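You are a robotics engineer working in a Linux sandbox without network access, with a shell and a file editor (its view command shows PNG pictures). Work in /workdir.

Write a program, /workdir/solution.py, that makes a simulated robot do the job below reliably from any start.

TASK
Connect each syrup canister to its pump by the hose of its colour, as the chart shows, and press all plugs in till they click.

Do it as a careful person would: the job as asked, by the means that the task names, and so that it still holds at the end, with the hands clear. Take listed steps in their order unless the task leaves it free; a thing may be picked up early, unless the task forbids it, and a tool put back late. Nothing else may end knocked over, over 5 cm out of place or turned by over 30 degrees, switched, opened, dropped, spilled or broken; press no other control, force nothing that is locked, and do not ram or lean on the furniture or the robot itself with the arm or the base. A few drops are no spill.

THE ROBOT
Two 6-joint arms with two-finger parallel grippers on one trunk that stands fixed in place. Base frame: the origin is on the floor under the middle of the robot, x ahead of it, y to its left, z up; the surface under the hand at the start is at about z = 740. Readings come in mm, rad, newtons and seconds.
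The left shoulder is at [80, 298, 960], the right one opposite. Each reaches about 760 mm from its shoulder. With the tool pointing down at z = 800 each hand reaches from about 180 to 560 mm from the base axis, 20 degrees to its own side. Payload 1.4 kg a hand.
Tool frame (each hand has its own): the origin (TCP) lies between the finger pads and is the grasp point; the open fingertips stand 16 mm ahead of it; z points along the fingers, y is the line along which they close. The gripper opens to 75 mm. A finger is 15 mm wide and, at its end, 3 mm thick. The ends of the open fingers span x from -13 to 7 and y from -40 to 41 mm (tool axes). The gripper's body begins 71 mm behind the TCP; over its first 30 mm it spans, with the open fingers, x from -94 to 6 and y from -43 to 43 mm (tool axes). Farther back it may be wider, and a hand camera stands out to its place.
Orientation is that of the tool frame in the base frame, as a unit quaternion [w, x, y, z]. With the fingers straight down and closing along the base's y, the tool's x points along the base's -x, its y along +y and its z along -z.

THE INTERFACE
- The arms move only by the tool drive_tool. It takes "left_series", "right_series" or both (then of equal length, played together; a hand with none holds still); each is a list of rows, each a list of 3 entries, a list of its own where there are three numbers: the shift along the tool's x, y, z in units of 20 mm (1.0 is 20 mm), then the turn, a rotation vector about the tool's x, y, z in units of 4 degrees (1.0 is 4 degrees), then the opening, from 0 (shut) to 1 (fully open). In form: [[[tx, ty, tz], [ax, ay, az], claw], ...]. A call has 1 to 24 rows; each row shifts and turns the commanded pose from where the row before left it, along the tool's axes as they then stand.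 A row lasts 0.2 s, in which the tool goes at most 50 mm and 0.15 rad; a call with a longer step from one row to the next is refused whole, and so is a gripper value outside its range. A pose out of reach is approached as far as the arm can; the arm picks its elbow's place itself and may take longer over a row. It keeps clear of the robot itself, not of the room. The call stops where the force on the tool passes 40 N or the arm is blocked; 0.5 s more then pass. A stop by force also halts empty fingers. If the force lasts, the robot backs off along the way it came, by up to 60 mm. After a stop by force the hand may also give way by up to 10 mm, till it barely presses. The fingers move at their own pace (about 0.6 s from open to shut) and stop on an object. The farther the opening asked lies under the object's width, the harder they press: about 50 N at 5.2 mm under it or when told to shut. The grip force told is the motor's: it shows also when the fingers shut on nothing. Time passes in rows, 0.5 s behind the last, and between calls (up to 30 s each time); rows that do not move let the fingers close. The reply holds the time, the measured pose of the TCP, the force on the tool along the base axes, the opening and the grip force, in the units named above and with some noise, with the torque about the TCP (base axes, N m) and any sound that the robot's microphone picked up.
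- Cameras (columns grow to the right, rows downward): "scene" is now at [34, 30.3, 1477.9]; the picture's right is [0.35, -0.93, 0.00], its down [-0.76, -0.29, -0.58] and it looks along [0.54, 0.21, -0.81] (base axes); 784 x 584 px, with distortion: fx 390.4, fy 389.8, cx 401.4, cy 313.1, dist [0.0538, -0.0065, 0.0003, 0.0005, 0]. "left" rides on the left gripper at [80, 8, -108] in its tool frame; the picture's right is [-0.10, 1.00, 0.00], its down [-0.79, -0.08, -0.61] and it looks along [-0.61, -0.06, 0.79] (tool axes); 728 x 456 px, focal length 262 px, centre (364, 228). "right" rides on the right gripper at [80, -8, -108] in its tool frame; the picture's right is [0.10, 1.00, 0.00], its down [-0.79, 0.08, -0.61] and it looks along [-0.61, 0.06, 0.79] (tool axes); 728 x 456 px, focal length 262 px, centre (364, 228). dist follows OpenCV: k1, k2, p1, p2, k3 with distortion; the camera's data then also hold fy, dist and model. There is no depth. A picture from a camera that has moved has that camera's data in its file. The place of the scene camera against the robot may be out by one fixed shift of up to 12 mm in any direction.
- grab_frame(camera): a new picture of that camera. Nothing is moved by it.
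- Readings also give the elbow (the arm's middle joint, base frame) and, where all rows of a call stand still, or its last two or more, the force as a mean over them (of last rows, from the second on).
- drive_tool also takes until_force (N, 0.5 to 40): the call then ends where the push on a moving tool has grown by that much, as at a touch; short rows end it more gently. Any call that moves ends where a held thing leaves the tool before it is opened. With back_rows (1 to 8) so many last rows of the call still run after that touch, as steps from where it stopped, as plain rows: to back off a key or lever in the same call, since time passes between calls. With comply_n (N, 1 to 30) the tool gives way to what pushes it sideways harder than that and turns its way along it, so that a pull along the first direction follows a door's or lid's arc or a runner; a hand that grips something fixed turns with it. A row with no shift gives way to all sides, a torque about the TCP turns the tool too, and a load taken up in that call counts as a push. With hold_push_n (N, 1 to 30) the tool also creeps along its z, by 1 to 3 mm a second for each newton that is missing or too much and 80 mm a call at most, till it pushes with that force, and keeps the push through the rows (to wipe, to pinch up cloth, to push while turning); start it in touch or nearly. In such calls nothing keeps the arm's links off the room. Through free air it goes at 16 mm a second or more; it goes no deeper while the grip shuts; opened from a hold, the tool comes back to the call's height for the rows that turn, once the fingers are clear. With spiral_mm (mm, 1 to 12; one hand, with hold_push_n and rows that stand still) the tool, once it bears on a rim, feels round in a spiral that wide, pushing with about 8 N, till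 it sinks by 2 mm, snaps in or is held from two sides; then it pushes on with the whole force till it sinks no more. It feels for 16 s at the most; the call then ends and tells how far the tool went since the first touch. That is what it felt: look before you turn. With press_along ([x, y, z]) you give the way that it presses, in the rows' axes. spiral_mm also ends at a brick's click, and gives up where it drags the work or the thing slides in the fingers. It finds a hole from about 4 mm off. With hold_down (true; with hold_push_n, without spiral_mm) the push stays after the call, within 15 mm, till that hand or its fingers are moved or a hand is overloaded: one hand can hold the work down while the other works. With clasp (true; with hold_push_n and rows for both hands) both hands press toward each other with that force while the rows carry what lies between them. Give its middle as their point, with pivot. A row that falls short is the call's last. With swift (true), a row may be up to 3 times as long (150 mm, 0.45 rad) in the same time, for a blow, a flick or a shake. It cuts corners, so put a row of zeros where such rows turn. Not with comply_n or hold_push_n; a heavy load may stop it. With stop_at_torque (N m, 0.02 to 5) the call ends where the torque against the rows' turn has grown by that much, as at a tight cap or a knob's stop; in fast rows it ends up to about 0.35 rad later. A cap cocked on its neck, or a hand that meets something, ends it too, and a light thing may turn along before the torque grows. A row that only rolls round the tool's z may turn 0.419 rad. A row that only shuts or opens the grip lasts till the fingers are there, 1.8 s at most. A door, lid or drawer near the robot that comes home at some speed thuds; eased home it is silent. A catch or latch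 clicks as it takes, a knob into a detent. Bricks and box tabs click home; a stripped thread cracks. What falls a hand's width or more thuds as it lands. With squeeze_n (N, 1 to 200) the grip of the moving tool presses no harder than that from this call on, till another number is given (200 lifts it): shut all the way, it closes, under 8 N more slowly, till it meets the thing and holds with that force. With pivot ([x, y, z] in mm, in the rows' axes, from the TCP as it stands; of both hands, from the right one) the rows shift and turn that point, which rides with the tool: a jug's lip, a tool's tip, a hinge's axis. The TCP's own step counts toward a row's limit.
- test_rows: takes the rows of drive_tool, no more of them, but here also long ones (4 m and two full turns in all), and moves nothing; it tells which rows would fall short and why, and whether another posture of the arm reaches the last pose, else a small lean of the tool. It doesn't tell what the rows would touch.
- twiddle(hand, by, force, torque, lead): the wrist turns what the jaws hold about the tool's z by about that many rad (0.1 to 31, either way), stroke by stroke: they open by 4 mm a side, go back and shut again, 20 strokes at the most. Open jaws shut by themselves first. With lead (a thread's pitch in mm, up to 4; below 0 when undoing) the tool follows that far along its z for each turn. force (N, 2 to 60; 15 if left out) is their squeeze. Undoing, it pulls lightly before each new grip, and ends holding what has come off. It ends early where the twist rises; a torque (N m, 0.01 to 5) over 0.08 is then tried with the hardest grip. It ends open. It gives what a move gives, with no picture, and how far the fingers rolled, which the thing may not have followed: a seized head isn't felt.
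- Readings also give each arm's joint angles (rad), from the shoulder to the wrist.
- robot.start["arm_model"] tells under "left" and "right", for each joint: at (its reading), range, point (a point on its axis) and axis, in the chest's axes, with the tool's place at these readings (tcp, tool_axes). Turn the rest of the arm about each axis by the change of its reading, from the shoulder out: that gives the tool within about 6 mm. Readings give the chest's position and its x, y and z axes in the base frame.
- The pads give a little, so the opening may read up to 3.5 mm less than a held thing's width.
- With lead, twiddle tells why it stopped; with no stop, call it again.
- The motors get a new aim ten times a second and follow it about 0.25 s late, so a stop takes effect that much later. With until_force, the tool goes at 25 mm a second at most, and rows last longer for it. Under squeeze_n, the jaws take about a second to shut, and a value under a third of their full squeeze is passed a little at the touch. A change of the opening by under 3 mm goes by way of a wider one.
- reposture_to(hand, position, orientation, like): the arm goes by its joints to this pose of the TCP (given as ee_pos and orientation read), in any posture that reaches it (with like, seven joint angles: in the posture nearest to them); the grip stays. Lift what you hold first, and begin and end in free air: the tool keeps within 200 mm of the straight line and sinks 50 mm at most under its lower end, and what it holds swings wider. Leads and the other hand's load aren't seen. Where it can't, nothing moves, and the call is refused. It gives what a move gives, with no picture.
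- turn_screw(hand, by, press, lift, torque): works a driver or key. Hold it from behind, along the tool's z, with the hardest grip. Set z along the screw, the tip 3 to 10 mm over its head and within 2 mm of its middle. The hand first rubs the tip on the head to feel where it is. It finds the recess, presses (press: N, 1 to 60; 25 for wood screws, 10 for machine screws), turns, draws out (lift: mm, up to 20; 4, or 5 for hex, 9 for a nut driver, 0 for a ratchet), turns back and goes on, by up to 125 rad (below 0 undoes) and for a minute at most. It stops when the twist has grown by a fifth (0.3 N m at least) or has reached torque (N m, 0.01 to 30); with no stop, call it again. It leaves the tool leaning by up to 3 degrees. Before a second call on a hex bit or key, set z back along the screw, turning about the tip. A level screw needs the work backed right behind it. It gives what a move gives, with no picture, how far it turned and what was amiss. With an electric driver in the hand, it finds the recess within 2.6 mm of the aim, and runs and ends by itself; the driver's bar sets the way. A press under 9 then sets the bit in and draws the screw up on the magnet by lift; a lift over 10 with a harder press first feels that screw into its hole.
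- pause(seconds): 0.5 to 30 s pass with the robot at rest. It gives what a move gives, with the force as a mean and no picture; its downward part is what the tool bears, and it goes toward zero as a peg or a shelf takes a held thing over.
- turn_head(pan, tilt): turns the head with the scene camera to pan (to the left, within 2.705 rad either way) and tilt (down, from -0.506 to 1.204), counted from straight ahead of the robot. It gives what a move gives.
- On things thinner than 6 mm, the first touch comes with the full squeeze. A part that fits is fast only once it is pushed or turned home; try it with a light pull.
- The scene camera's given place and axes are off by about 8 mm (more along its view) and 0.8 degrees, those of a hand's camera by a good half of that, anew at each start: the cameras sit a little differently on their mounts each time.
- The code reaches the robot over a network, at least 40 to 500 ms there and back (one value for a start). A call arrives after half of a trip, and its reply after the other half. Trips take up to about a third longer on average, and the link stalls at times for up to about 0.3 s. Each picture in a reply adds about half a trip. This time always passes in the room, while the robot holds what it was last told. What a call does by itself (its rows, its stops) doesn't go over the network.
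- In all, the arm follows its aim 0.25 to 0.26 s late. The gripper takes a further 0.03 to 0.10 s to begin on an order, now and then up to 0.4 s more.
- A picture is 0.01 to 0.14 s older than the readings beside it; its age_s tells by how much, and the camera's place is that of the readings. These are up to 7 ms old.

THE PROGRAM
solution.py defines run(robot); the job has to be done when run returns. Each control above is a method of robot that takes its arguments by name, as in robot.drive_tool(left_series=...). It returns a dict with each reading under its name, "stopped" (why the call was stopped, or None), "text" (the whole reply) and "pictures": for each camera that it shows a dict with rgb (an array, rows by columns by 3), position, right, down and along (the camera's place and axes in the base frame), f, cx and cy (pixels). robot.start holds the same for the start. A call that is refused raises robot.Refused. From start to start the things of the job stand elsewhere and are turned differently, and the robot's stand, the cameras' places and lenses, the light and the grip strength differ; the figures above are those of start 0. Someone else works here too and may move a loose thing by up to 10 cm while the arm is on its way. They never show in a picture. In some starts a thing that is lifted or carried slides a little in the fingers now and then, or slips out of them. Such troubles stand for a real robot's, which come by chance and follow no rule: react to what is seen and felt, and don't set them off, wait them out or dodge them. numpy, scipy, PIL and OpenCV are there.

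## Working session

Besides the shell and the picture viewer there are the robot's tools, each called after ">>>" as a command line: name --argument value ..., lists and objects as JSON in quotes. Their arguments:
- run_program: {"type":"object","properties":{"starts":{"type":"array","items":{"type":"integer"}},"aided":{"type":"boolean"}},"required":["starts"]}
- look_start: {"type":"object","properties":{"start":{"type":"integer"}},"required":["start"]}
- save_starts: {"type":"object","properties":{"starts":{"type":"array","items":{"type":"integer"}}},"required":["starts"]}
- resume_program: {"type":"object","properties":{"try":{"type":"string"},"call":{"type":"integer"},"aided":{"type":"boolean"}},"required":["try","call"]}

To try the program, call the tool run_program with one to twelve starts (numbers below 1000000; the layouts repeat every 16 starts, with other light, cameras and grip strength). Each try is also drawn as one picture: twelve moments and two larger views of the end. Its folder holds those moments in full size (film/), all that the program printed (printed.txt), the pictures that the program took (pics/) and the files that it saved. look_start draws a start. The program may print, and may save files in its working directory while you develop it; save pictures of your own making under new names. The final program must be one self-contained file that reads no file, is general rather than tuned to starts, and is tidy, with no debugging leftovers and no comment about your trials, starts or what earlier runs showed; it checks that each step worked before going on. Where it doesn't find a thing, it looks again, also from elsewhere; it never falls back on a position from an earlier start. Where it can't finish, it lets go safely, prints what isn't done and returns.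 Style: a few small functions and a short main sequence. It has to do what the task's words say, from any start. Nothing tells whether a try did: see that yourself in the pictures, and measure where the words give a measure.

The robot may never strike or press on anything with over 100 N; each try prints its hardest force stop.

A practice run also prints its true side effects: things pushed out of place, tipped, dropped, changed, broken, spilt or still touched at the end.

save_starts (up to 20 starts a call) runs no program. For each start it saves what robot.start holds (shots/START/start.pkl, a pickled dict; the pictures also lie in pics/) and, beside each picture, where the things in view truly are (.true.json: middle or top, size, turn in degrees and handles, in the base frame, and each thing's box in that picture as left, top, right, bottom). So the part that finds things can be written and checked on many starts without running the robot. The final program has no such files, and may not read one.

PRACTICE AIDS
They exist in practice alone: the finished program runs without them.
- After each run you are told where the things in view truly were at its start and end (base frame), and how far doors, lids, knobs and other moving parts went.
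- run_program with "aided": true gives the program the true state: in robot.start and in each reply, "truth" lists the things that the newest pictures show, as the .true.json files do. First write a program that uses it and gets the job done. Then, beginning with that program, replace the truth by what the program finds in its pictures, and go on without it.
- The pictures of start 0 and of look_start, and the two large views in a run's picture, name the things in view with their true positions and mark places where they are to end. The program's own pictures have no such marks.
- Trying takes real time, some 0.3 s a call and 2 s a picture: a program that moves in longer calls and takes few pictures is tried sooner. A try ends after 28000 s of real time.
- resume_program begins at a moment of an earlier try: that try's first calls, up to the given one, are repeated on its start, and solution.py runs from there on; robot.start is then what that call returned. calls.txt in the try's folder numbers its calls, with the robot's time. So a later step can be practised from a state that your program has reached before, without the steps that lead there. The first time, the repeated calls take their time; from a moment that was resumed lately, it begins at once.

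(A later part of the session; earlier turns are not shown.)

```bash
cd /workdir; ls; ls dev runs; cat dev/kin.py dev/kin2.py
```

```text
dev
pics
runs
shots
solution.py
start0
dev:
ba.py
ba2.py
cal.pkl
cal1.py
cal2.py
cal3.py
colstat.py
ex1.py
ex2.py
ex3.py
ex4.py
ex5.py
ex6.py
ex_common.py
kin.py
kin2.py
mk.sh
mont.py

runs:
002_start12
003_start13
003_start6
003_start8
004_start8
005_start8
006_start8
007_start8
008_start8
009_start8
import numpy as np, cv2
from scipy.spatial.transform import Rotation as Rot

def unit(v):
    v = np.asarray(v, float)
    return v / np.linalg.norm(v)
def rot(v):
    return cv2.Rodrigues(np.asarray(v, float))[0]
def rotvec(R):
    return Rot.from_matrix(R).as_rotvec()
def pose(R, p):
    T = np.eye(4); T[:3, :3] = R; T[:3, 3] = p
    return T
def inv(T):
    return pose(T[:3, :3].T, -T[:3, :3].T @ T[:3, 3])
def apply(T, p):
    return np.asarray(p, float) @ T[:3, :3].T + T[:3, 3]
J = [0, 1, 3, 4, 5, 6]
class Kin:
    def __init__(self, start, side):
        m = start['arm_model'][side]
        chest = np.array(start['chest position'])
        self.q0 = np.array(m['at'])[J]
        self.lo, self.hi = np.array(m['range'])[J].T
        self.pts = np.array(m['point'])[J] + chest
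        self.axes = np.array([unit(a) for a in np.array(m['axis'])[J]])
        self.T0 = pose(Rot.from_matrix(np.array(m['tool_axes']).T).as_matrix(), np.array(m['tcp']) + chest)
    def chain(self, q):
        T = np.eye(4); P = []; A = []; L = []
        for p, a, d in zip(self.pts, self.axes, q - self.q0):
            P.append(T[:3, :3] @ p + T[:3, 3]); A.append(T[:3, :3] @ a)
            R = rot(a * d)
            T = T @ pose(R, p - R @ p); L.append(T)
        return T @ self.T0, np.array(P), np.array(A)
    def fk(self, q):
        return self.chain(q)[0]
    def ik(self, T, q=None, n=60):
        q = np.array(self.q0 if q is None else q, float)
        for i in range(n):
            F, P, A = self.chain(q)
            e = np.r_[T[:3, 3] - F[:3, 3], 200 * cv2.Rodrigues(T[:3, :3] @ F[:3, :3].T)[0].ravel()]
            if np.linalg.norm(e) < 0.05: return q
            Jm = np.vstack([np.cross(A, F[:3, 3] - P).T, 200 * A.T])
            d = np.linalg.solve(Jm.T @ Jm + 20 * np.eye(6), Jm.T @ e)
            q = np.clip(q + d * min(1, 0.5 / np.abs(d).max()), self.lo, self.hi)
        return None
def tool(z, x, p):
    z = unit(z); x = np.asarray(x, float); x = unit(x - z * (x @ z))
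    return pose(np.column_stack([x, np.cross(z, x), z]), p)
def read_pose(r, side):
    w, x, y, z = r[side + '_orientation']
    return pose(Rot.from_quat([x, y, z, w]).as_matrix(), r[side + '_ee_pos'])
def project(pic, P):
    P = np.atleast_2d(P) - pic['position']
    x, y = (P @ pic['right']) / (P @ pic['along']), (P @ pic['down']) / (P @ pic['along'])
    if 'dist' in pic:
        k1, k2, p1, p2, k3 = pic['dist']; r2 = x * x + y * y; s = 1 + k1 * r2 + k2 * r2**2 + k3 * r2**3
        x, y = x * s + 2 * p1 * x * y + p2 * (r2 + 2 * x * x), y * s + p1 * (r2 + 2 * y * y) + 2 * p2 * x * y
    return np.c_[pic['cx'] + pic['f'] * x, pic['cy'] + pic.get('fy', pic['f']) * y]
def rays(pic, uv):
    K = np.array([[pic['f'], 0, pic['cx']], [0, pic.get('fy', pic['f']), pic['cy']], [0, 0, 1]])
    n = cv2.undistortPoints(np.asarray(uv, float).reshape(-1, 1, 2), K, np.array(pic.get('dist', np.zeros(5)), float)).reshape(-1, 2)
    return n[:, :1] * pic['right'] + n[:, 1:] * pic['down'] + pic['along']
def on_plane(pic, uv, z):
    d = rays(pic, uv)
    return pic['position'] + d * ((z - pic['position'][2]) / d[:, 2])[:, None]
from kin import *
def rx(a): c,s=np.cos(a),np.sin(a); return np.array([[1,0,0],[0,c,-s],[0,s,c]])
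def ry(a): c,s=np.cos(a),np.sin(a); return np.array([[c,0,s],[0,1,0],[-s,0,c]])
def rz(a): c,s=np.cos(a),np.sin(a); return np.array([[c,-s,0],[s,c,0],[0,0,1]])
class Kin2(Kin):
    def __init__(self,start,side):
        super().__init__(start,side)
        T,P,A=self.chain(np.array([0,0,.5,.5,.5,0])*np.pi)
        self.sign=A[0,2].round(); self.base=np.array([P[0,0],P[0,1],P[1,2]]); self.off=P[1,0]-P[0,0]
        self.upper=P[2,2]-P[1,2]; self.fore=(P[3]-P[2])[[0,2]]; self.link=P[3,2]-P[4,2]
        self.wrist=apply(inv(T),[P[5,0],P[5,1],P[4,2]])
    def solve(self,T):
        W=apply(T,self.wrist)-self.base
        az=np.arctan2(W[1],W[0]); R=rz(-az)@T[:3,:3]; z=R[:,2]
        side=np.arcsin(np.clip(z[1],-1,1)); pitch=np.arctan2(-z[0],-z[2])
        x=(ry(pitch)@rx(side)).T@R[:,0]; roll=np.arctan2(-x[1],-x[0])
        r=np.hypot(W[0],W[1])-self.off+self.link*np.sin(pitch); h=W[2]+self.link*np.cos(pitch)
        d=np.hypot(r,h); f=np.hypot(*self.fore)
        c=(d*d-self.upper**2-f*f)/(2*self.upper*f)
        if abs(c)>1: return None
        bend=np.arccos(c); q2=np.arctan2(r,h)-np.arctan2(f*np.sin(bend),self.upper+f*np.cos(bend))
        q3=bend+np.arctan2(self.fore[1],self.fore[0])
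        return np.array([self.sign*az,q2,q3,pitch+np.pi-q2-q3,np.pi/2-self.sign*side,-self.sign*(roll)])
    def margin(self,T):
        q=self.solve(T)
        if q is None: return -9
        return min((q-self.lo).min(),(self.hi-q).min(),q[2]-0.45)
def grasp_pose(p,pin,back,alpha):
    # pin: pin direction, back: unit vector normal to the pin that points to the hand
    a=np.radians(alpha); pin=np.array(pin,float); back=np.array(back,float)
    z=np.cos(a)*pin-abs(np.sin(a))*back; x=np.sin(a)*pin+np.sign(a)*np.cos(a)*back
    T=tool(z,x,p); T[:3,3]-=T[:3,:3]@[-3,0,11]
    return T
if __name__=='__main__':
    import pickle
    np.set_printoptions(precision=2,suppress=True,linewidth=200)
    d=pickle.load(open('../shots/0/start.pkl','rb'))
    for side in ['left','right']:
        k=Kin2(d,side); print(k.wrist,k.base,k.off,k.upper,k.fore,k.link)
        for i in range(3):
            q=np.array([0,.4,1.6,.5,1.57,0])+np.random.uniform(-.6,.6,6); print(k.solve(k.fk(q))-q)
    k=Kin2(d,'left')
    for alpha in [55,-55]:
      for z in [812,877]:
        print('insert alpha',alpha,'z',z,' columns: finger azimuth relative to radial -180..180')
        for r in range(250,800,50):
            print(r,''.join('#' if min(k.margin(grasp_pose([60+r,300,z+h],[0,0,-1],[-np.cos(a),-np.sin(a),0],alpha)) for h in (0,40))>0.08 else '.' for a in np.radians(np.arange(-180,181,10))))
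    for alpha in [55,65,90,115,-55,-90]:
        print('pick alpha',alpha,' columns: pin azimuth relative to radial')
        for r in range(150,800,50):
            print(r,''.join('#' if min(k.margin(grasp_pose([60+r,300,746+h],[np.cos(a),np.sin(a),0],[0,0,1],alpha)) for h in (0,40))>0.08 else '.' for a in np.radians(np.arange(-180,181,10))))
```

```bash
cd /workdir; cat dev/ba.py dev/ba2.py dev/cal1.py dev/cal2.py
```

```text
from kin import *
import pickle
from scipy.optimize import least_squares
np.set_printoptions(precision=2,suppress=True,linewidth=200)
def spots(rgb):
    g=cv2.GaussianBlur(rgb.astype(np.float32).mean(2),(0,0),0.6)
    bg=cv2.morphologyEx(g,cv2.MORPH_CLOSE,cv2.getStructuringElement(cv2.MORPH_ELLIPSE,(21,21)))
    d=1-g/np.maximum(bg,1)
    n,lab,st,c=cv2.connectedComponentsWithStats(((d>0.35)&(bg>90)).astype(np.uint8))
    out=[]
    for i in range(1,n):
        x,y,w,h,a=st[i]
        if a<3 or a>300 or w>24 or h>24 or a<0.55*w*h or x<3 or y<3: continue
        sl=np.s_[y-2:y+h+2,x-2:x+w+2]
        W=np.clip(d[sl]-0.15,0,1)*cv2.dilate((lab[sl]==i).astype(np.uint8),np.ones((3,3)))
        yy,xx=np.mgrid[:W.shape[0],:W.shape[1]]
        out.append([x-2+(W*xx).sum()/W.sum(),y-2+(W*yy).sum()/W.sum(),a])
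    return np.array(out)
if __name__=='__main__':
  L=pickle.load(open('../runs/002_start12/log.pkl','rb'))
  pics=[list(r['pictures'].values())[0] for r in L]
  def model(x):
    pitch,dx,dz,dy,p2=x
    return np.array([[0,(2.5-i)*pitch,0] for i in range(6)]+[[dx,dy+(2.5-i)*p2,dz] for i in range(6)])
  U=pose(rot([0,0,0.008]),[402,227,800])
  def moved(p,v):
    R=rot(v[:3]); q=dict(p); q['position']=p['position']+v[3:]
    for k in ['right','down','along']: q[k]=R@p[k]
    return q
  obs=[]
  for i in [0,1,2,3,4,5,8,9,10,11]:
    p=pics[i]; S=spots(p['rgb']); uv=project(p,apply(U,model([56,87,70,0,56])))
    best=None
    for a in range(12):
      for s in S:
        sh=s[:2]-uv[a]
        if np.linalg.norm(sh)>35: continue
        D=np.linalg.norm(uv[:,None]+sh-S[None,:,:2],axis=2)
        sc=np.sum(np.exp(-(D.min(1)/8)**2))
        if best is None or sc>best[0]: best=(sc,D)
    D=best[1]; ok=D.min(1)<11
    print(i,np.nonzero(ok)[0],D.min(1)[ok],S[D.argmin(1)[ok],2])
    if ok.sum()>=5: obs.append((p,np.nonzero(ok)[0],S[D.argmin(1)[ok],:2]))
  def res(x):
    U=pose(rot([0,0,x[5]]),x[6:9]); M=apply(U,model(x[:5])); r=[]
    for j,(p,idx,uv) in enumerate(obs):
      v=x[9+6*j:15+6*j]
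      r+= [((project(moved(p,v),M[idx])-uv)/0.2).ravel(), v[:3]/0.05, v[3:]/8]
    return np.concatenate(r)
  s=least_squares(res,np.r_[56,87,70,0,56,0,402,227,800,np.zeros(6*len(obs))],loss='soft_l1')
  print(s.x[:9])
  x=s.x; M=apply(pose(rot([0,0,x[5]]),x[6:9]),model(x[:5]))
  for j,(p,idx,uv) in enumerate(obs):
    v=x[9+6*j:15+6*j]; print(np.degrees(v[:3]),v[3:],np.linalg.norm(project(moved(p,v),M[idx])-uv,axis=1))
from ba import *
import json
def model(x):
    pitch,dx,dz=x
    return np.array([[0,(2.5-i)*pitch,0] for i in range(6)]+[[dx,(2.5-i)*pitch,dz] for i in range(6)])
def moved(p,v):
    R=rot(v[:3]); q=dict(p); q['position']=p['position']+v[3:]
    for k in ['right','down','along']: q[k]=R@p[k]
    return q
def find_unit(p):
    S=spots(p['rgb'])[:,:2]; P=on_plane(p,S,800); best=(0,)
    M=model([55.5,88,68])
    for a in range(len(S)):
      for b in range(len(S)):
        d=P[a]-P[b]
        if abs(d[1]-56)>4 or abs(d[0])>15: continue
        R=rot([0,0,np.arctan2(-d[0],d[1])])
        for i in range(5):
          U=pose(R,P[a]-R@M[i]); D=np.linalg.norm(project(p,apply(U,M))[:,None]-S[None],axis=2)
          sc=np.exp(-(D.min(1)/3)**2).sum()
          if sc>best[0]: best=(sc,U,D)
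    sc,U,D=best; ok=D.min(1)<4
    return U,np.nonzero(ok)[0],S[D.argmin(1)[ok]]
if __name__=='__main__':
  obs=[]
  for s in range(16):
    p=pickle.load(open(f'../shots/{s}/start.pkl','rb'))['pictures']['scene']
    U,idx,uv=find_unit(p); print(s,U[:3,3],np.degrees(rotvec(U[:3,:3]))[2].round(1),idx)
    obs.append((p,U,idx,uv))
  def res(x):
    r=[]
    for j,(p,U,idx,uv) in enumerate(obs):
      v=x[4+9*j:13+9*j]
      M=apply(pose(rot([0,0,v[6]])@U[:3,:3],[U[0,3]+v[7],U[1,3]+v[8],x[3]]),model(x[:3]))
      r+=[((project(moved(p,v[:6]),M[idx])-uv)/0.06).ravel(),v[:3]/0.008,v[3:6]/6]
    return np.concatenate(r)
  s=least_squares(res,np.r_[55.5,88,68,800,np.zeros(9*16)],loss='soft_l1')
  print(s.x[:4]); print(np.median(np.abs(s.fun)))
  for j in range(16): v=s.x[4+9*j:13+9*j]; print(j,np.degrees(v[:3]),v[3:6],obs[j][1][:2,3]+v[7:9],np.degrees(rotvec(obs[j][1][:3,:3])[2]+v[6]).round(1))
from kin2 import *
from ba2 import *
import sys
M=model([56,90,65])
def cam_pose(p):
    return pose(Rot.from_matrix(np.column_stack([p['right'],p['down'],p['along']])).as_matrix(),p['position'])
def proj(C,P,f=262.,c=(364,228)):
    Q=apply(inv(C),P); return Q[:,:2]/Q[:,2:]*f+c
def bump(C,v):
    return C@pose(rot(v[:3]),v[3:])
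def match(p,U):
    S=spots(p['rgb']); S=S[S[:,2]>=5][:,:2]; C=cam_pose(p); P=apply(U,M); uv=proj(C,P)
    Jm=np.stack([(proj(bump(C,np.eye(6)[i]*1e-4),P)-uv)/1e-4 for i in range(6)],-1)
    Pr=np.diag([.05]*3+[12]*3)**2
    D=np.linalg.norm(uv[:,None]-S[None],axis=2); z=apply(inv(C),P)[:,2]
    pairs=[(a,b) for a,b in zip(*np.nonzero(D<50)) if z[a]>20]
    best=(0,)
    for i,(a,b) in enumerate(pairs):
        for c,d in pairs[:i]:
            if a==c or b==d: continue
            ia,ib=[a,c],[b,d]
            for tol in (6,3,1.5):
                Jj=Jm[ia].reshape(-1,6); e=(S[ib]-uv[ia]).ravel()
                v=Pr@Jj.T@np.linalg.solve(Jj@Pr@Jj.T+.3**2*np.eye(len(e)),e)
                cost=v@np.linalg.solve(Pr,v)
                if cost>25: ia=[]; break
                E=np.linalg.norm((uv+Jm@v)[:,None]-S[None],axis=2); ia=list(np.nonzero(E.min(1)<tol)[0]); ib=list(E.argmin(1)[ia])
                if len(ia)<3: break
            if len(ia)>=3 and len(ia)-cost/8>best[0]: best=(len(ia)-cost/8,ia,ib,v)
    if best[0]==0: return None
    _,ia,ib,v=best
    for tol in (2,1,0.6):
        s=least_squares(lambda v:np.r_[((proj(bump(C,v),P[ia])-S[ib])/.1).ravel(),v/np.sqrt(np.diag(Pr))],v,loss='soft_l1'); v=s.x
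        E=np.linalg.norm(proj(bump(C,v),P)[:,None]-S[None],axis=2); ia=list(np.nonzero(E.min(1)<tol)[0]); ib=list(E.argmin(1)[ia])
        if len(ia)<3: return None
    return ia,S[ib],v,E.min(1)[ia]
if __name__=='__main__':
  out={}
  for st in [8,13,6]:
    L=pickle.load(open(f'../runs/003_start{st}/log.pkl','rb'))
    U,idx,uv=find_unit(L[0]['pictures']['scene']); U=pose(np.eye(3),U[:3,3])
    obs=[]
    for g in L[1:-1]:
        p=g['pictures'][g['side']]; m=match(p,U)
        if m is None: continue
        q=np.array(g['read'][g['side']+'_joint angles'])[J]
        obs.append(dict(side=g['side'],q=q,T=read_pose(g['read'],g['side']),cmd=g['cmd'],C=cam_pose(p),idx=m[0],uv=m[1],v=m[2]))
        if st==8: print(g['side'],q,len(m[0]),np.degrees(m[2][:3]),m[2][3:],m[3].max().round(2))
    start={k:v for k,v in L[-1].items() if k!='pictures'}
    out[st]=(start,U,obs,{k:v for k,v in L[0]['pictures']['scene'].items() if k!='rgb'},idx,uv); print(st,len(obs))
  pickle.dump(out,open('cal.pkl','wb'))
from cal1 import *
data=pickle.load(open('cal.pkl','rb'))
def grav(k,q):
    T,P,A=k.chain(q)
    masses=[(1.2,(P[1]+P[2])/2,2),(0.9,(P[2]+P[3])/2,3),(0.45,(P[3]+apply(T,k.wrist))/2,4),(0.4,apply(T,k.wrist),5),(0.8,apply(T,[-38,0,-90]),6)]
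    return np.array([sum(np.cross(c-P[j],[0,0,-9.81*m])@A[j] for m,c,n in masses if j<n)/1000 for j in range(6)])
def run(st,use,verbose=True):
    start,U,obs,scene,sidx,suv=data[st]
    K={s:Kin2(start,s) for s in ['left','right']}
    for s in K:
        prev=None
        for o in obs:
            if o['side']!=s: continue
            k=K[s]; o['qq']=k.solve(o['T']); o['g']=grav(k,o['qq']); o['mount']=inv(o['T'])@o['C']
            o['dir']=np.sign(o['qq']-prev) if prev is not None else np.zeros(6); prev=o['qq']
            o['lag']=k.solve(o['cmd'])-o['qq']
    def res(x,raw=False):
        Mm=model(x[4:7]); P=apply(pose(rz(x[3]),U[:3,3]+x[:3]),Mm); r=[]
        for i,s in enumerate(K):
            y=x[7+36*i:43+36*i]
            for o in obs:
                if o['side']!=s: continue
                q=o['qq']+y[:6]+use[0]*y[12:18]*o['g']+use[1]*y[18:24]*o['dir']+use[2]*y[24:30]*np.tanh(o['g']/.1)+use[3]*y[30:36]*(o['qq']-[0,.3,1.6,1,1.57,0])
                C=bump(K[s].fk(q)@o['mount'],y[6:12])
                r.append((proj(C,P[o['idx']])-o['uv']).ravel()/.3)
        if raw: return np.concatenate(r)*.3
        pr=np.r_[[20,20,20,.05,3,3,3],np.tile(np.r_[[.05]*6,[.01]*3,[4]*3,[.02]*6,[.01]*6,[.01]*6,[.02]*6],2)]
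        return np.concatenate(r+[(x-x0)/pr])
    x0=np.r_[0,0,0,0,56,90,65,np.zeros(72)]
    s=least_squares(res,x0,x_scale='jac',max_nfev=8); x=s.x
    print(st,use,'rms',res(x,True).std().round(3),'unit',U[:3,3]+x[:3],np.degrees(x[3]).round(2),x[4:7])
    if verbose:
      for i in range(2):
        y=x[7+36*i:43+36*i]; d=np.degrees
        print('   off',d(y[:6]),'mount',d(y[6:9]),y[9:12]); print('      flex',d(y[12:18]),'back',d(y[18:24]),'gback',d(y[24:30]),'scale',y[30:36]*100)
if __name__=='__main__':
  for use in [(0,0,0,0),(1,0,0,0),(1,1,1,0),(1,1,1,1)]:
    for st in data: run(st,use,use[0]>0 and not use[3])
```

```bash
cd /workdir; cat dev/ex_common.py dev/ex6.py dev/mk.sh dev/mont.py; cat shots/0/pics/000_scene.true.json | head -80
```

```text
import pickle, time
np.set_printoptions(precision=2, suppress=True, linewidth=200)
class Arm:
    def __init__(s, robot, side):
        s.robot, s.side = robot, side
        s.k = Kin(robot.start, side)
        s.take(robot.start); s.cmd = s.T.copy(); s.open = s.r[side+'_opening']/75
        s.open = min(1, s.open)
    def take(s, r):
        s.r = r; s.T = read_pose(r, s.side); s.q = np.array(r[s.side + '_joint angles'])[J]
    def send(s, poses, **kw):
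        while poses:
            rows = []
            for T in poses[:24]:
                D = inv(s.cmd) @ T
                rows.append([list(D[:3, 3] / 20), list(np.degrees(rotvec(D[:3, :3])) / 4), s.open]); s.cmd = T
            poses = poses[24:]
            r = s.robot.drive_tool(**{s.side + '_series': rows}, **kw); s.take(r)
            if r['stopped']: print('STOP', r['stopped']); break
        return r
    def line(s, T, step=30, turn=0.12, **kw):
        d = T[:3, 3] - s.cmd[:3, 3]; w = rotvec(T[:3, :3] @ s.cmd[:3, :3].T)
        n = int(max(np.linalg.norm(d) / step, np.linalg.norm(w) / turn)) + 1
        return s.send([pose(rot(w * i / n) @ s.cmd[:3, :3], s.cmd[:3, 3] + d * i / n) for i in range(1, n + 1)], **kw)
    def joints(s, T, seed=None):
        a = s.k.ik(s.cmd, s.q); b = s.k.ik(T, s.q if seed is None else seed)
        if a is None: a = s.q
        if b is None: b = s.k.ik(T, np.array([0,.4,1.6,1,1.57,0]))
        if b is None: print('no ik'); return None
        n = 1
        while True:
            P = [s.k.fk(a + (b - a) * i / n) for i in range(n + 1)]
            if all(np.linalg.norm(A[:3,3]-B[:3,3]) < 40 and np.linalg.norm(rotvec(A[:3,:3].T@B[:3,:3])) < .13 for A, B in zip(P, P[1:])): break
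            n += 1
        return s.send(P[1:])
    def report(s, tag=''):
        print(tag, 'err', s.T[:3, 3] - s.cmd[:3, 3], np.degrees(rotvec(s.T[:3, :3] @ s.cmd[:3, :3].T)), 'q', s.q, 'F', s.r[s.side+'_ft_force'], 'open', s.r[s.side+'_opening'], 't', s.r['clock'])
LOG = []
def snap(robot, cam, tag=''):
    r = robot.grab_frame(camera=cam); r['tag'] = tag; LOG.append(r)
    return r
def dump():
    pickle.dump(LOG, open('log.pkl', 'wb'))
def grav(k,q):
    T,P,A=k.chain(q)
    masses=[(1.2,(P[1]+P[2])/2,2),(0.9,(P[2]+P[3])/2,3),(0.45,(P[3]+apply(T,k.wrist))/2,4),(0.4,apply(T,k.wrist),5),(0.8,apply(T,[-38,0,-90]),6)]
    return np.array([sum(np.cross(c-P[j],[0,0,-9.81*m])@A[j] for m,c,n in masses if j<n)/1000 for j in range(6)])
def run(robot):
    L, R = Arm(robot,'left'), Arm(robot,'right'); k = Kin2(robot.start,'left')
    off=np.radians([-0.09,-0.38,-0.38,-1.49,1.55,1.09]); flex=np.radians([0,.04,.21,.17,.84,.08]); gb=np.radians([0,-.02,-.02,.09,.1,0])
    def dq(q): g=grav(k,q); return off+flex*g+gb*np.tanh(g/.1)
    def toread(T): q=k.solve(T); return k.fk(q-dq(q))
    def true(): q=k.solve(L.T); return k.fk(q+dq(q))
    def settle(T,n=2):
        want=toread(T)
        for i in range(n):
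            C=L.cmd@inv(L.T)@want; L.send([C]); print('   settle',true()[:3,3]-T[:3,3])
    U=pose(rz(np.radians(.42)),[409.02,23.83,793.6]); H=apply(U,model([56.25,90.85,64.44]))
    def plugs(r,name='yellow'): return [(t['centre'],t['yaw'],t['tilt']) for t in r['truth'] if t['name']==name+' hose plug']
    R.joints(tool([0,0,-1],[-1,0,0],[330,-330,1000])); R.joints(tool([0,.75,-.66],[0,-1,-1],[380,-250,900]))
    a=np.radians(174); pin=np.array([np.cos(a),np.sin(a),0]); c=np.array([280,338,746.5])
    G=grasp_pose(c,pin,[0,0,1],55); G[:3,3]+=pin*-8; G[2,3]=740+18.3+1
    up=lambda T,h: pose(T[:3,:3],T[:3,3]+[0,0,h])
    L.open=.5
    L.joints(toread(up(G,60))); L.line(toread(up(G,8))); settle(up(G,8))

    L.line(toread(up(G,-2)))
    L.open=0; r=L.send([L.cmd]); print(r['left_opening'],r['left_grip_force']); Tg=true()
    r=snap(robot,'left'); print(plugs(r), Tg[:3,3])
    L.line(toread(up(G,100))); L.joints(toread(tool([0,0,-1],[-1,0,0],[300,300,950])))
    inhand=inv(Tg)@tool(pin,[0,0,1],c+pin*20.5); print(inhand)
    def at(p,az=0): return tool([0,0,-1],[-np.cos(az),-np.sin(az),0],p)@inv(inhand)
    L.joints(toread(at([380,250,900],-.3)))
    L.line(toread(at(H[2]+[0,0,30],-.5)))

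    KS=np.array([80,80,80,10,10,10.])
    def jac(q):
        T,P,A=k.chain(q); return np.vstack([np.cross(A,(T@inhand)[:3,3]-P).T/1000,A.T])
    def qsend(qs):
        a=k.solve(L.cmd); P=[]
        for b in qs:
            n=int(np.abs(b-a).max()/.05)+1; P+=[k.fk(a+(b-a)*(i+1)/n) for i in range(n)]; a=b
        return L.send(P)
    def tip(): return (true()@inhand)[:3,3]-H[2]
    fwd=np.array([np.cos(-.5),np.sin(-.5),0]); lat=np.array([-fwd[1],fwd[0],0])
    def tl(): t=tip(); return np.array([t@fwd,t@lat,t[2]])
    T=at(H[2]+fwd*-14+[0,0,5],-.5); L.line(toread(T)); settle(T,2); q0=k.solve(L.cmd)
    q0=q0+k.solve(toread(up(T,-2)))-k.solve(toread(T))
    for F in []:
        q=q0+jac(q0).T@[0,0,-F,0,0,0]/KS; qsend([q]); r=L.send([L.cmd]*4)
        print('F',F,tl(),r['left_ft_force'],'lag',(q-k.solve(L.T))*1000,'tau',jac(k.solve(L.T))[:3].T@r['left_ft_force'],r['left_wrist_torque'])
    for o in [(0,0),(1.5,0),(3,0),(4.5,0),(-1.5,0),(-3,0),(-4.5,0),(0,1.5),(0,-1.5),(0,3),(0,-3)]:
        T=at(H[2]+fwd*o[0]+lat*o[1]+[0,0,8],-.5); qsend([k.solve(toread(up(T,5)))]); L.line(toread(T))
        want=toread(T)
        for i in range(3): L.send([L.cmd@inv(L.T)@want])
        out=[tl()]; q0=k.solve(L.cmd); dz=k.solve(toread(up(T,-1)))-k.solve(toread(T))
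        for h,F in [(4,0),(6,1),(8,3),(11,3)]:
            r=qsend([q0+dz*h+jac(q0).T@[0,0,-F,0,0,0]/KS]); out.append(tl())
        print(o,*out,r['left_ft_force'])
        qsend([q0+dz*8,q0-dz*14])
    r=snap(robot,'left'); print(plugs(r),tip()+H[2])

    T=at(H[2]+[0,0,8],-.5); L.line(toread(T)); settle(T,2); q0=k.solve(L.cmd); dz=k.solve(toread(up(T,-1)))-k.solve(toread(T))
    known=('left','right_','chest','head pan','clock')
    for h,F,Fl in [(6,0,0),(9,2,0),(13,3,0),(15,5,0),(16,7,0),(17,9,0),(18,11,2),(18,13,4),(18,15,6),(18,17,8),(18,19,10),(18,22,13)]:
        q=q0+dz*h+jac(q0).T@np.r_[np.array([0,0,-F])+fwd*Fl,0,0,0]/KS; r=qsend([q])
        print(F,Fl,tl(),r['left_ft_force'],'lead',np.linalg.norm(L.cmd[:3,3]-L.T[:3,3]).round(),np.linalg.norm(rotvec(L.cmd[:3,:3].T@L.T[:3,:3])).round(2),[l for l in r['text'].split('\n') if not l.startswith(known)])
        if r['stopped']: break
    r=snap(robot,'left'); print(plugs(r),tip()+H[2])
#!/bin/bash
# concatenates files, drops local imports and __main__ parts
python3 - "$@" <<'PY'
import sys,re
out=''
for f in sys.argv[1:]:
    t=open('/workdir/dev/'+f).read().split("if __name__=='__main__':")[0]
    out+=re.sub(r'^from \w+ import \*\n','',t,flags=re.M)+'\n'
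open('/workdir/solution.py','w').write(out)
PY
import sys,cv2,glob,numpy as np
# usage: mont.py out cols scale file[:x,y,w,h]...
out,cols,scale=sys.argv[1],int(sys.argv[2]),float(sys.argv[3]); ims=[]
for a in sys.argv[4:]:
    f,*c=a.split(':'); im=cv2.imread(f)
    if c: x,y,w,h=map(int,c[0].split(',')); im=im[y:y+h,x:x+w]
    im=cv2.resize(im,None,fx=scale,fy=scale,interpolation=cv2.INTER_CUBIC if scale>1 else cv2.INTER_AREA)
    cv2.putText(im,f.split('/')[-1][:-4],(4,14),0,.5,(255,0,255),1); ims.append(im)
H=max(i.shape[0] for i in ims); W=max(i.shape[1] for i in ims); rows=-(-len(ims)//cols)
o=np.zeros((rows*H,cols*W,3),np.uint8)
for n,i in enumerate(ims): o[n//cols*H:n//cols*H+i.shape[0],n%cols*W:n%cols*W+i.shape[1]]=i
cv2.imwrite(out,o)
{"time_s": 0.0, "things": [{"name": "yellow hose", "centre": [405.0, 582.0, 743.0], "corners": [[280.0, 549.0, 746.0], [528.0, 538.0, 746.0], [528.0, 538.0, 746.0], [280.0, 549.0, 746.0]], "top_z": 746.0, "box": [200, 283, 226, 348]}, {"name": "yellow hose plug", "centre": [261.0, 550.0, 746.0], "size": [14.0, 14.0, 41.0], "yaw": -93.0, "tilt": 90, "foot_top_z": [737.0, 756.0], "box": [185, 346, 202, 364]}, {"name": "yellow hose plug", "centre": [546.0, 537.0, 746.0], "size": [14.0, 14.0, 41.0], "yaw": -93.0, "tilt": 90, "foot_top_z": [737.0, 756.0]}, {"name": "orange hose", "centre": [529.0, -92.0, 745.0], "corners": [[402.0, -66.0, 747.0], [402.0, -66.0, 747.0], [648.0, -40.0, 746.0], [648.0, -40.0, 746.0]], "top_z": 747.0, "box": [505, 299, 553, 397]}, {"name": "orange hose plug", "centre": [384.0, -68.0, 747.0], "size": [14.0, 14.0, 41.0], "yaw": -83.0, "tilt": 90, "foot_top_z": [738.0, 755.0], "box": [501, 396, 509, 417]}, {"name": "orange hose plug", "centre": [666.0, -37.0, 746.0], "size": [14.0, 14.0, 41.0], "yaw": -83.0, "tilt":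 90, "foot_top_z": [737.0, 756.0], "box": [514, 285, 521, 301]}, {"name": "green hose", "centre": [416.0, -13.0, 743.0], "corners": [[288.0, 11.0, 746.0], [288.0, 11.0, 746.0], [534.0, 42.0, 746.0], [534.0, 42.0, 746.0]], "top_z": 746.0, "box": [450, 327, 501, 437]}, {"name": "green hose plug", "centre": [269.0, 8.0, 746.0], "size": [14.0, 14.0, 41.0], "yaw": -83.0, "tilt": 90, "foot_top_z": [737.0, 756.0], "box": [444, 436, 454, 460]}, {"name": "green hose plug", "centre": [552.0, 44.0, 746.0], "size": [14.0, 14.0, 41.0], "yaw": -83.0, "tilt": 90, "foot_top_z": [737.0, 756.0], "box": [467, 312, 474, 328]}, {"name": "red hose", "centre": [393.0, 648.0, 743.0], "corners": [[272.0, 600.0, 746.0], [272.0, 600.0, 746.0], [520.0, 617.0, 746.0], [520.0, 617.0, 746.0]], "top_z": 746.0, "box": [174, 259, 240, 343]}, {"name": "red hose plug", "centre": [254.0, 599.0, 746.0], "size": [14.0, 14.0, 41.0], "yaw": -86.0, "tilt": 90, "foot_top_z": [737.0, 756.0], "box": [164, 342, 179, 360]}, {"name": "red hose plug", "centre": [538.0, 619.0, 746.0], "size": [14.0, 14.0, 41.0], "yaw": -86.0, "tilt": 90, "foot_top_z": [737.0, 756.0], "box": [237, 247, 249, 261]}, {"name": "blue hose", "centre": [400.0, 432.0, 743.0], "corners": [[291.0, 361.0, 746.0], [291.0, 361.0, 746.0], [530.0, 428.0, 746.0], [530.0, 428.0, 746.0]], "top_z": 746.0, "box": [260, 279, 312, 372]}, {"name": "blue hose plug", "centre": [273.0, 356.0, 746.0], "size": [14.0, 14.0, 41.0], "yaw": -74.0, "tilt": 90, "foot_top_z": [737.0, 756.0], "box": [277, 371, 287, 392]}, {"name": "purple hose", "centre": [441.0, -100.0, 743.0], "corners": [[313.0, -79.0, 746.0], [313.0, -79.0, 746.0], [558.0, -44.0, 746.0], [558.0, -44.0, 746.0]], "top_z": 746.0, "box": [501, 331, 550, 443]}, {"name": "purple hose plug", "centre": [294.0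, -82.0, 746.0], "size": [14.0, 14.0, 41.0], "yaw": -82.0, "tilt": 90, "foot_top_z": [737.0, 756.0], "box": [497, 441, 507, 466]}]}
```

View /workdir/start0/pics/000_scene.png

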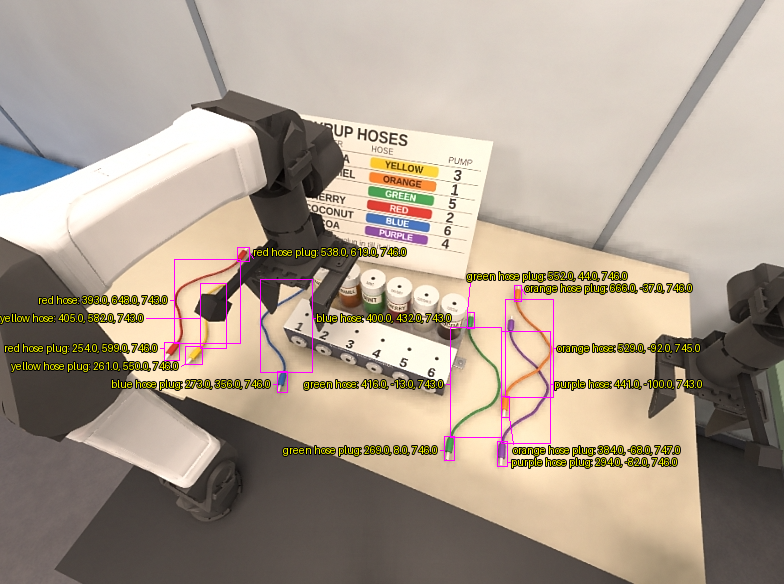

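```bash
cd /workdir; ls runs/*/ | head -120; ls runs/004_start8/film runs/004_start8/pics; cat dev/ex3.py; cat dev/ex5.py
```

```text
runs/002_start12/:
calls.txt
film
film.png
log.pkl
pics
printed.txt
solution.py

runs/003_start13/:
calls.txt
film
film.png
log.pkl
pics
printed.txt
solution.py

runs/003_start6/:
calls.txt
film
film.png
log.pkl
pics
printed.txt
solution.py

runs/003_start8/:
calls.txt
film
film.png
log.pkl
pics
printed.txt
solution.py

runs/004_start8/:
calls.txt
film
film.png
pics
printed.txt
solution.py

runs/005_start8/:
calls.txt
film
film.png
log.pkl
pics
printed.txt
solution.py

runs/006_start8/:
calls.txt
film
film.png
pics
printed.txt
solution.py

runs/007_start8/:
calls.txt
film
film.png
pics
printed.txt
solution.py

runs/008_start8/:
calls.txt
film
film.png
pics
printed.txt
solution.py

runs/009_start8/:
calls.txt
film
film.png
pics
printed.txt
solution.py
runs/004_start8/film:
00_0s.png
01_6s.png
02_6s.png
03_11s.png
04_11s.png
05_16s.png
06_16s.png
07_20s.png
08_20s.png
09_21s.png
10_21s.png
11_22s.png

runs/004_start8/pics:
000_left.json
000_left.png
000_right.json
000_right.png
000_scene.json
000_scene.png
005_left.json
005_left.png
010_left.json
010_left.png
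018_left.json
018_left.png
020_left.json
020_left.png
022_left.json
022_left.png
023_scene.json
023_scene.png
025_left.json
025_left.png
026_scene.json
026_scene.png
027_right.json
027_right.png
def grav(k,q):
    T,P,A=k.chain(q)
    masses=[(1.2,(P[1]+P[2])/2,2),(0.9,(P[2]+P[3])/2,3),(0.45,(P[3]+apply(T,k.wrist))/2,4),(0.4,apply(T,k.wrist),5),(0.8,apply(T,[-38,0,-90]),6)]
    return np.array([sum(np.cross(c-P[j],[0,0,-9.81*m])@A[j] for m,c,n in masses if j<n)/1000 for j in range(6)])
def run(robot):
    L, R = Arm(robot,'left'), Arm(robot,'right'); k = Kin2(robot.start,'left')
    off=np.radians([-0.09,-0.38,-0.38,-1.49,1.55,1.09]); flex=np.radians([0,.04,.21,.17,.84,.08]); gb=np.radians([0,-.02,-.02,.09,.1,0])
    def dq(q): g=grav(k,q); return off+flex*g+gb*np.tanh(g/.1)
    def toread(T): q=k.solve(T); return k.fk(q-dq(q))
    def true(): q=k.solve(L.T); return k.fk(q+dq(q))
    def settle(T,n=2):
        want=toread(T)
        for i in range(n):
            C=L.cmd@inv(L.T)@want; L.send([C]); print('   settle',true()[:3,3]-T[:3,3])
    U=pose(rz(np.radians(.42)),[409.02,23.83,793.6]); H=apply(U,model([56.25,90.85,64.44]))
    def plugs(r,name='yellow'): return [(t['centre'],t['yaw'],t['tilt']) for t in r['truth'] if t['name']==name+' hose plug']
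    R.joints(tool([0,0,-1],[-1,0,0],[330,-330,1000])); R.joints(tool([0,.75,-.66],[0,-1,-1],[380,-250,900]))
    a=np.radians(174); pin=np.array([np.cos(a),np.sin(a),0]); c=np.array([280,338,746.5])
    G=grasp_pose(c,pin,[0,0,1],55); G[:3,3]+=pin*-2; G[2,3]=740+18.3+1
    up=lambda T,h: pose(T[:3,:3],T[:3,3]+[0,0,h])
    L.open=.5
    L.joints(toread(up(G,60))); L.line(toread(up(G,8))); settle(up(G,8))
    for h in [4,2,0,-2,-4]:
        L.line(toread(up(G,h))); print(h,true()[:3,3]-G[:3,3],L.r['left_ft_force'])
    L.line(toread(up(G,-1)))
    snap(robot,'left'); L.open=0; r=L.send([L.cmd]); print(r['left_opening'],r['left_grip_force']); Tg=true()
    r=snap(robot,'left'); print(plugs(r), Tg[:3,3])
    L.line(toread(up(G,100))); L.joints(toread(tool([0,0,-1],[-1,0,0],[300,300,950]))); r=snap(robot,'scene'); print(plugs(r)); snap(robot,'right')
    inhand=inv(Tg)@tool(pin,[0,0,1],c+pin*20.5); print(inhand)
    def at(p,az=0): return tool([0,0,-1],[-np.cos(az),-np.sin(az),0],p)@inv(inhand)
    L.joints(toread(at([380,250,900],-.3))); r=snap(robot,'scene'); print(plugs(r)); snap(robot,'right')
    L.line(toread(at(H[2]+[0,0,30],-.5))); settle(at(H[2]+[0,0,30],-.5)); r=snap(robot,'left'); print(plugs(r),(true()@inhand)[:3,3]); snap(robot,'scene'); snap(robot,'right')
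    L.line(toread(at(H[2]+[0,0,4],-.5))); settle(at(H[2]+[0,0,4],-.5),3); r=snap(robot,'left'); print(plugs(r),(true()@inhand)[:3,3],H[2]); snap(robot,'right')
    for i in range(8):
        r=L.send([up(L.cmd,-3)]); print(i,(true()@inhand)[:3,3]-H[2],r['left_ft_force'],[l for l in r['text'].split('\n') if not l.startswith(('left','right','chest','head'))])
        if r['stopped'] or r['left_ft_force'][2]>25: break
    r=snap(robot,'left'); print(plugs(r)); snap(robot,'right')
    L.open=.4; L.send([L.cmd]); snap(robot,'left'); L.line(L.cmd@pose(np.eye(3),[0,0,-60]));L.joints(toread(tool([0,0,-1],[-1,0,0],[300,300,1000]))); r=snap(robot,'scene'); print(plugs(r)); snap(robot,'right'); snap(robot,'left')
    dump()
def grav(k,q):
    T,P,A=k.chain(q)
    masses=[(1.2,(P[1]+P[2])/2,2),(0.9,(P[2]+P[3])/2,3),(0.45,(P[3]+apply(T,k.wrist))/2,4),(0.4,apply(T,k.wrist),5),(0.8,apply(T,[-38,0,-90]),6)]
    return np.array([sum(np.cross(c-P[j],[0,0,-9.81*m])@A[j] for m,c,n in masses if j<n)/1000 for j in range(6)])
def run(robot):
    L, R = Arm(robot,'left'), Arm(robot,'right'); k = Kin2(robot.start,'left')
    off=np.radians([-0.09,-0.38,-0.38,-1.49,1.55,1.09]); flex=np.radians([0,.04,.21,.17,.84,.08]); gb=np.radians([0,-.02,-.02,.09,.1,0])
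    def dq(q): g=grav(k,q); return off+flex*g+gb*np.tanh(g/.1)
    def toread(T): q=k.solve(T); return k.fk(q-dq(q))
    def true(): q=k.solve(L.T); return k.fk(q+dq(q))
    def settle(T,n=2):
        want=toread(T)
        for i in range(n):
            C=L.cmd@inv(L.T)@want; L.send([C]); print('   settle',true()[:3,3]-T[:3,3])
    U=pose(rz(np.radians(.42)),[409.02,23.83,793.6]); H=apply(U,model([56.25,90.85,64.44]))
    def plugs(r,name='yellow'): return [(t['centre'],t['yaw'],t['tilt']) for t in r['truth'] if t['name']==name+' hose plug']
    R.joints(tool([0,0,-1],[-1,0,0],[330,-330,1000])); R.joints(tool([0,.75,-.66],[0,-1,-1],[380,-250,900]))
    a=np.radians(174); pin=np.array([np.cos(a),np.sin(a),0]); c=np.array([280,338,746.5])
    G=grasp_pose(c,pin,[0,0,1],55); G[:3,3]+=pin*-8; G[2,3]=740+18.3+1
    up=lambda T,h: pose(T[:3,:3],T[:3,3]+[0,0,h])
    L.open=.5
    L.joints(toread(up(G,60))); L.line(toread(up(G,8))); settle(up(G,8))

    L.line(toread(up(G,-2)))
    L.open=0; r=L.send([L.cmd]); print(r['left_opening'],r['left_grip_force']); Tg=true()
    r=snap(robot,'left'); print(plugs(r), Tg[:3,3])
    L.line(toread(up(G,100))); L.joints(toread(tool([0,0,-1],[-1,0,0],[300,300,950])))
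    inhand=inv(Tg)@tool(pin,[0,0,1],c+pin*20.5); print(inhand)
    def at(p,az=0): return tool([0,0,-1],[-np.cos(az),-np.sin(az),0],p)@inv(inhand)
    L.joints(toread(at([380,250,900],-.3)))
    L.line(toread(at(H[2]+[0,0,30],-.5)))
    L.line(toread(at(H[2]+[0,0,4],-.5))); settle(at(H[2]+[0,0,4],-.5),3); r=snap(robot,'left'); print(plugs(r),(true()@inhand)[:3,3],H[2])
    known=('left_','right_','chest','head pan','clock')
    for i in range(13):
        r=L.send([up(L.cmd,-3)]); T,P,A=k.chain(k.solve(L.T)); Jm=np.vstack([np.cross(A,T[:3,3]-P).T/1000,A.T])
        print(i,(true()@inhand)[:3,3]-H[2],r['left_ft_force'],'lag',(k.solve(L.cmd)-k.solve(L.T))*1000,'tau',Jm.T@np.r_[r['left_ft_force'],r['left_wrist_torque']],[l for l in r['text'].split('\n') if not l.startswith(known)])
        if r['stopped'] or np.linalg.norm(r['left_ft_force'])>32: break
    r=snap(robot,'left'); print(plugs(r)); snap(robot,'right')
```

```bash
cd /workdir; ls runs/005_start8/pics runs/009_start8/pics runs/007_start8/pics; python3 dev/mont.py /tmp/m.png 3 0.8 $(ls runs/005_start8/pics/0[0-9][0-9]_*.png | tail -15)
```

```text
runs/005_start8/pics:
000_left.json
000_left.png
000_right.json
000_right.png
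000_scene.json
000_scene.png
016_left.json
016_left.png
018_left.json
018_left.png
021_scene.json
021_scene.png
022_right.json
022_right.png
024_scene.json
024_scene.png
025_right.json
025_right.png
029_left.json
029_left.png
030_scene.json
030_scene.png
031_right.json
031_right.png
036_left.json
036_left.png
037_right.json
037_right.png
048_left.json
048_left.png
049_right.json
049_right.png
051_left.json
051_left.png
055_scene.json
055_scene.png
056_right.json
056_right.png
057_left.json
057_left.png

runs/007_start8/pics:
000_left.json
000_left.png
000_right.json
000_right.png
000_scene.json
000_scene.png
011_left.json
011_left.png
022_left.json
022_left.png
038_left.json
038_left.png
039_right.json
039_right.png

runs/009_start8/pics:
000_left.json
000_left.png
000_right.json
000_right.png
000_scene.json
000_scene.png
011_left.json
011_left.png
149_left.json
149_left.png
167_left.json
167_left.png
```

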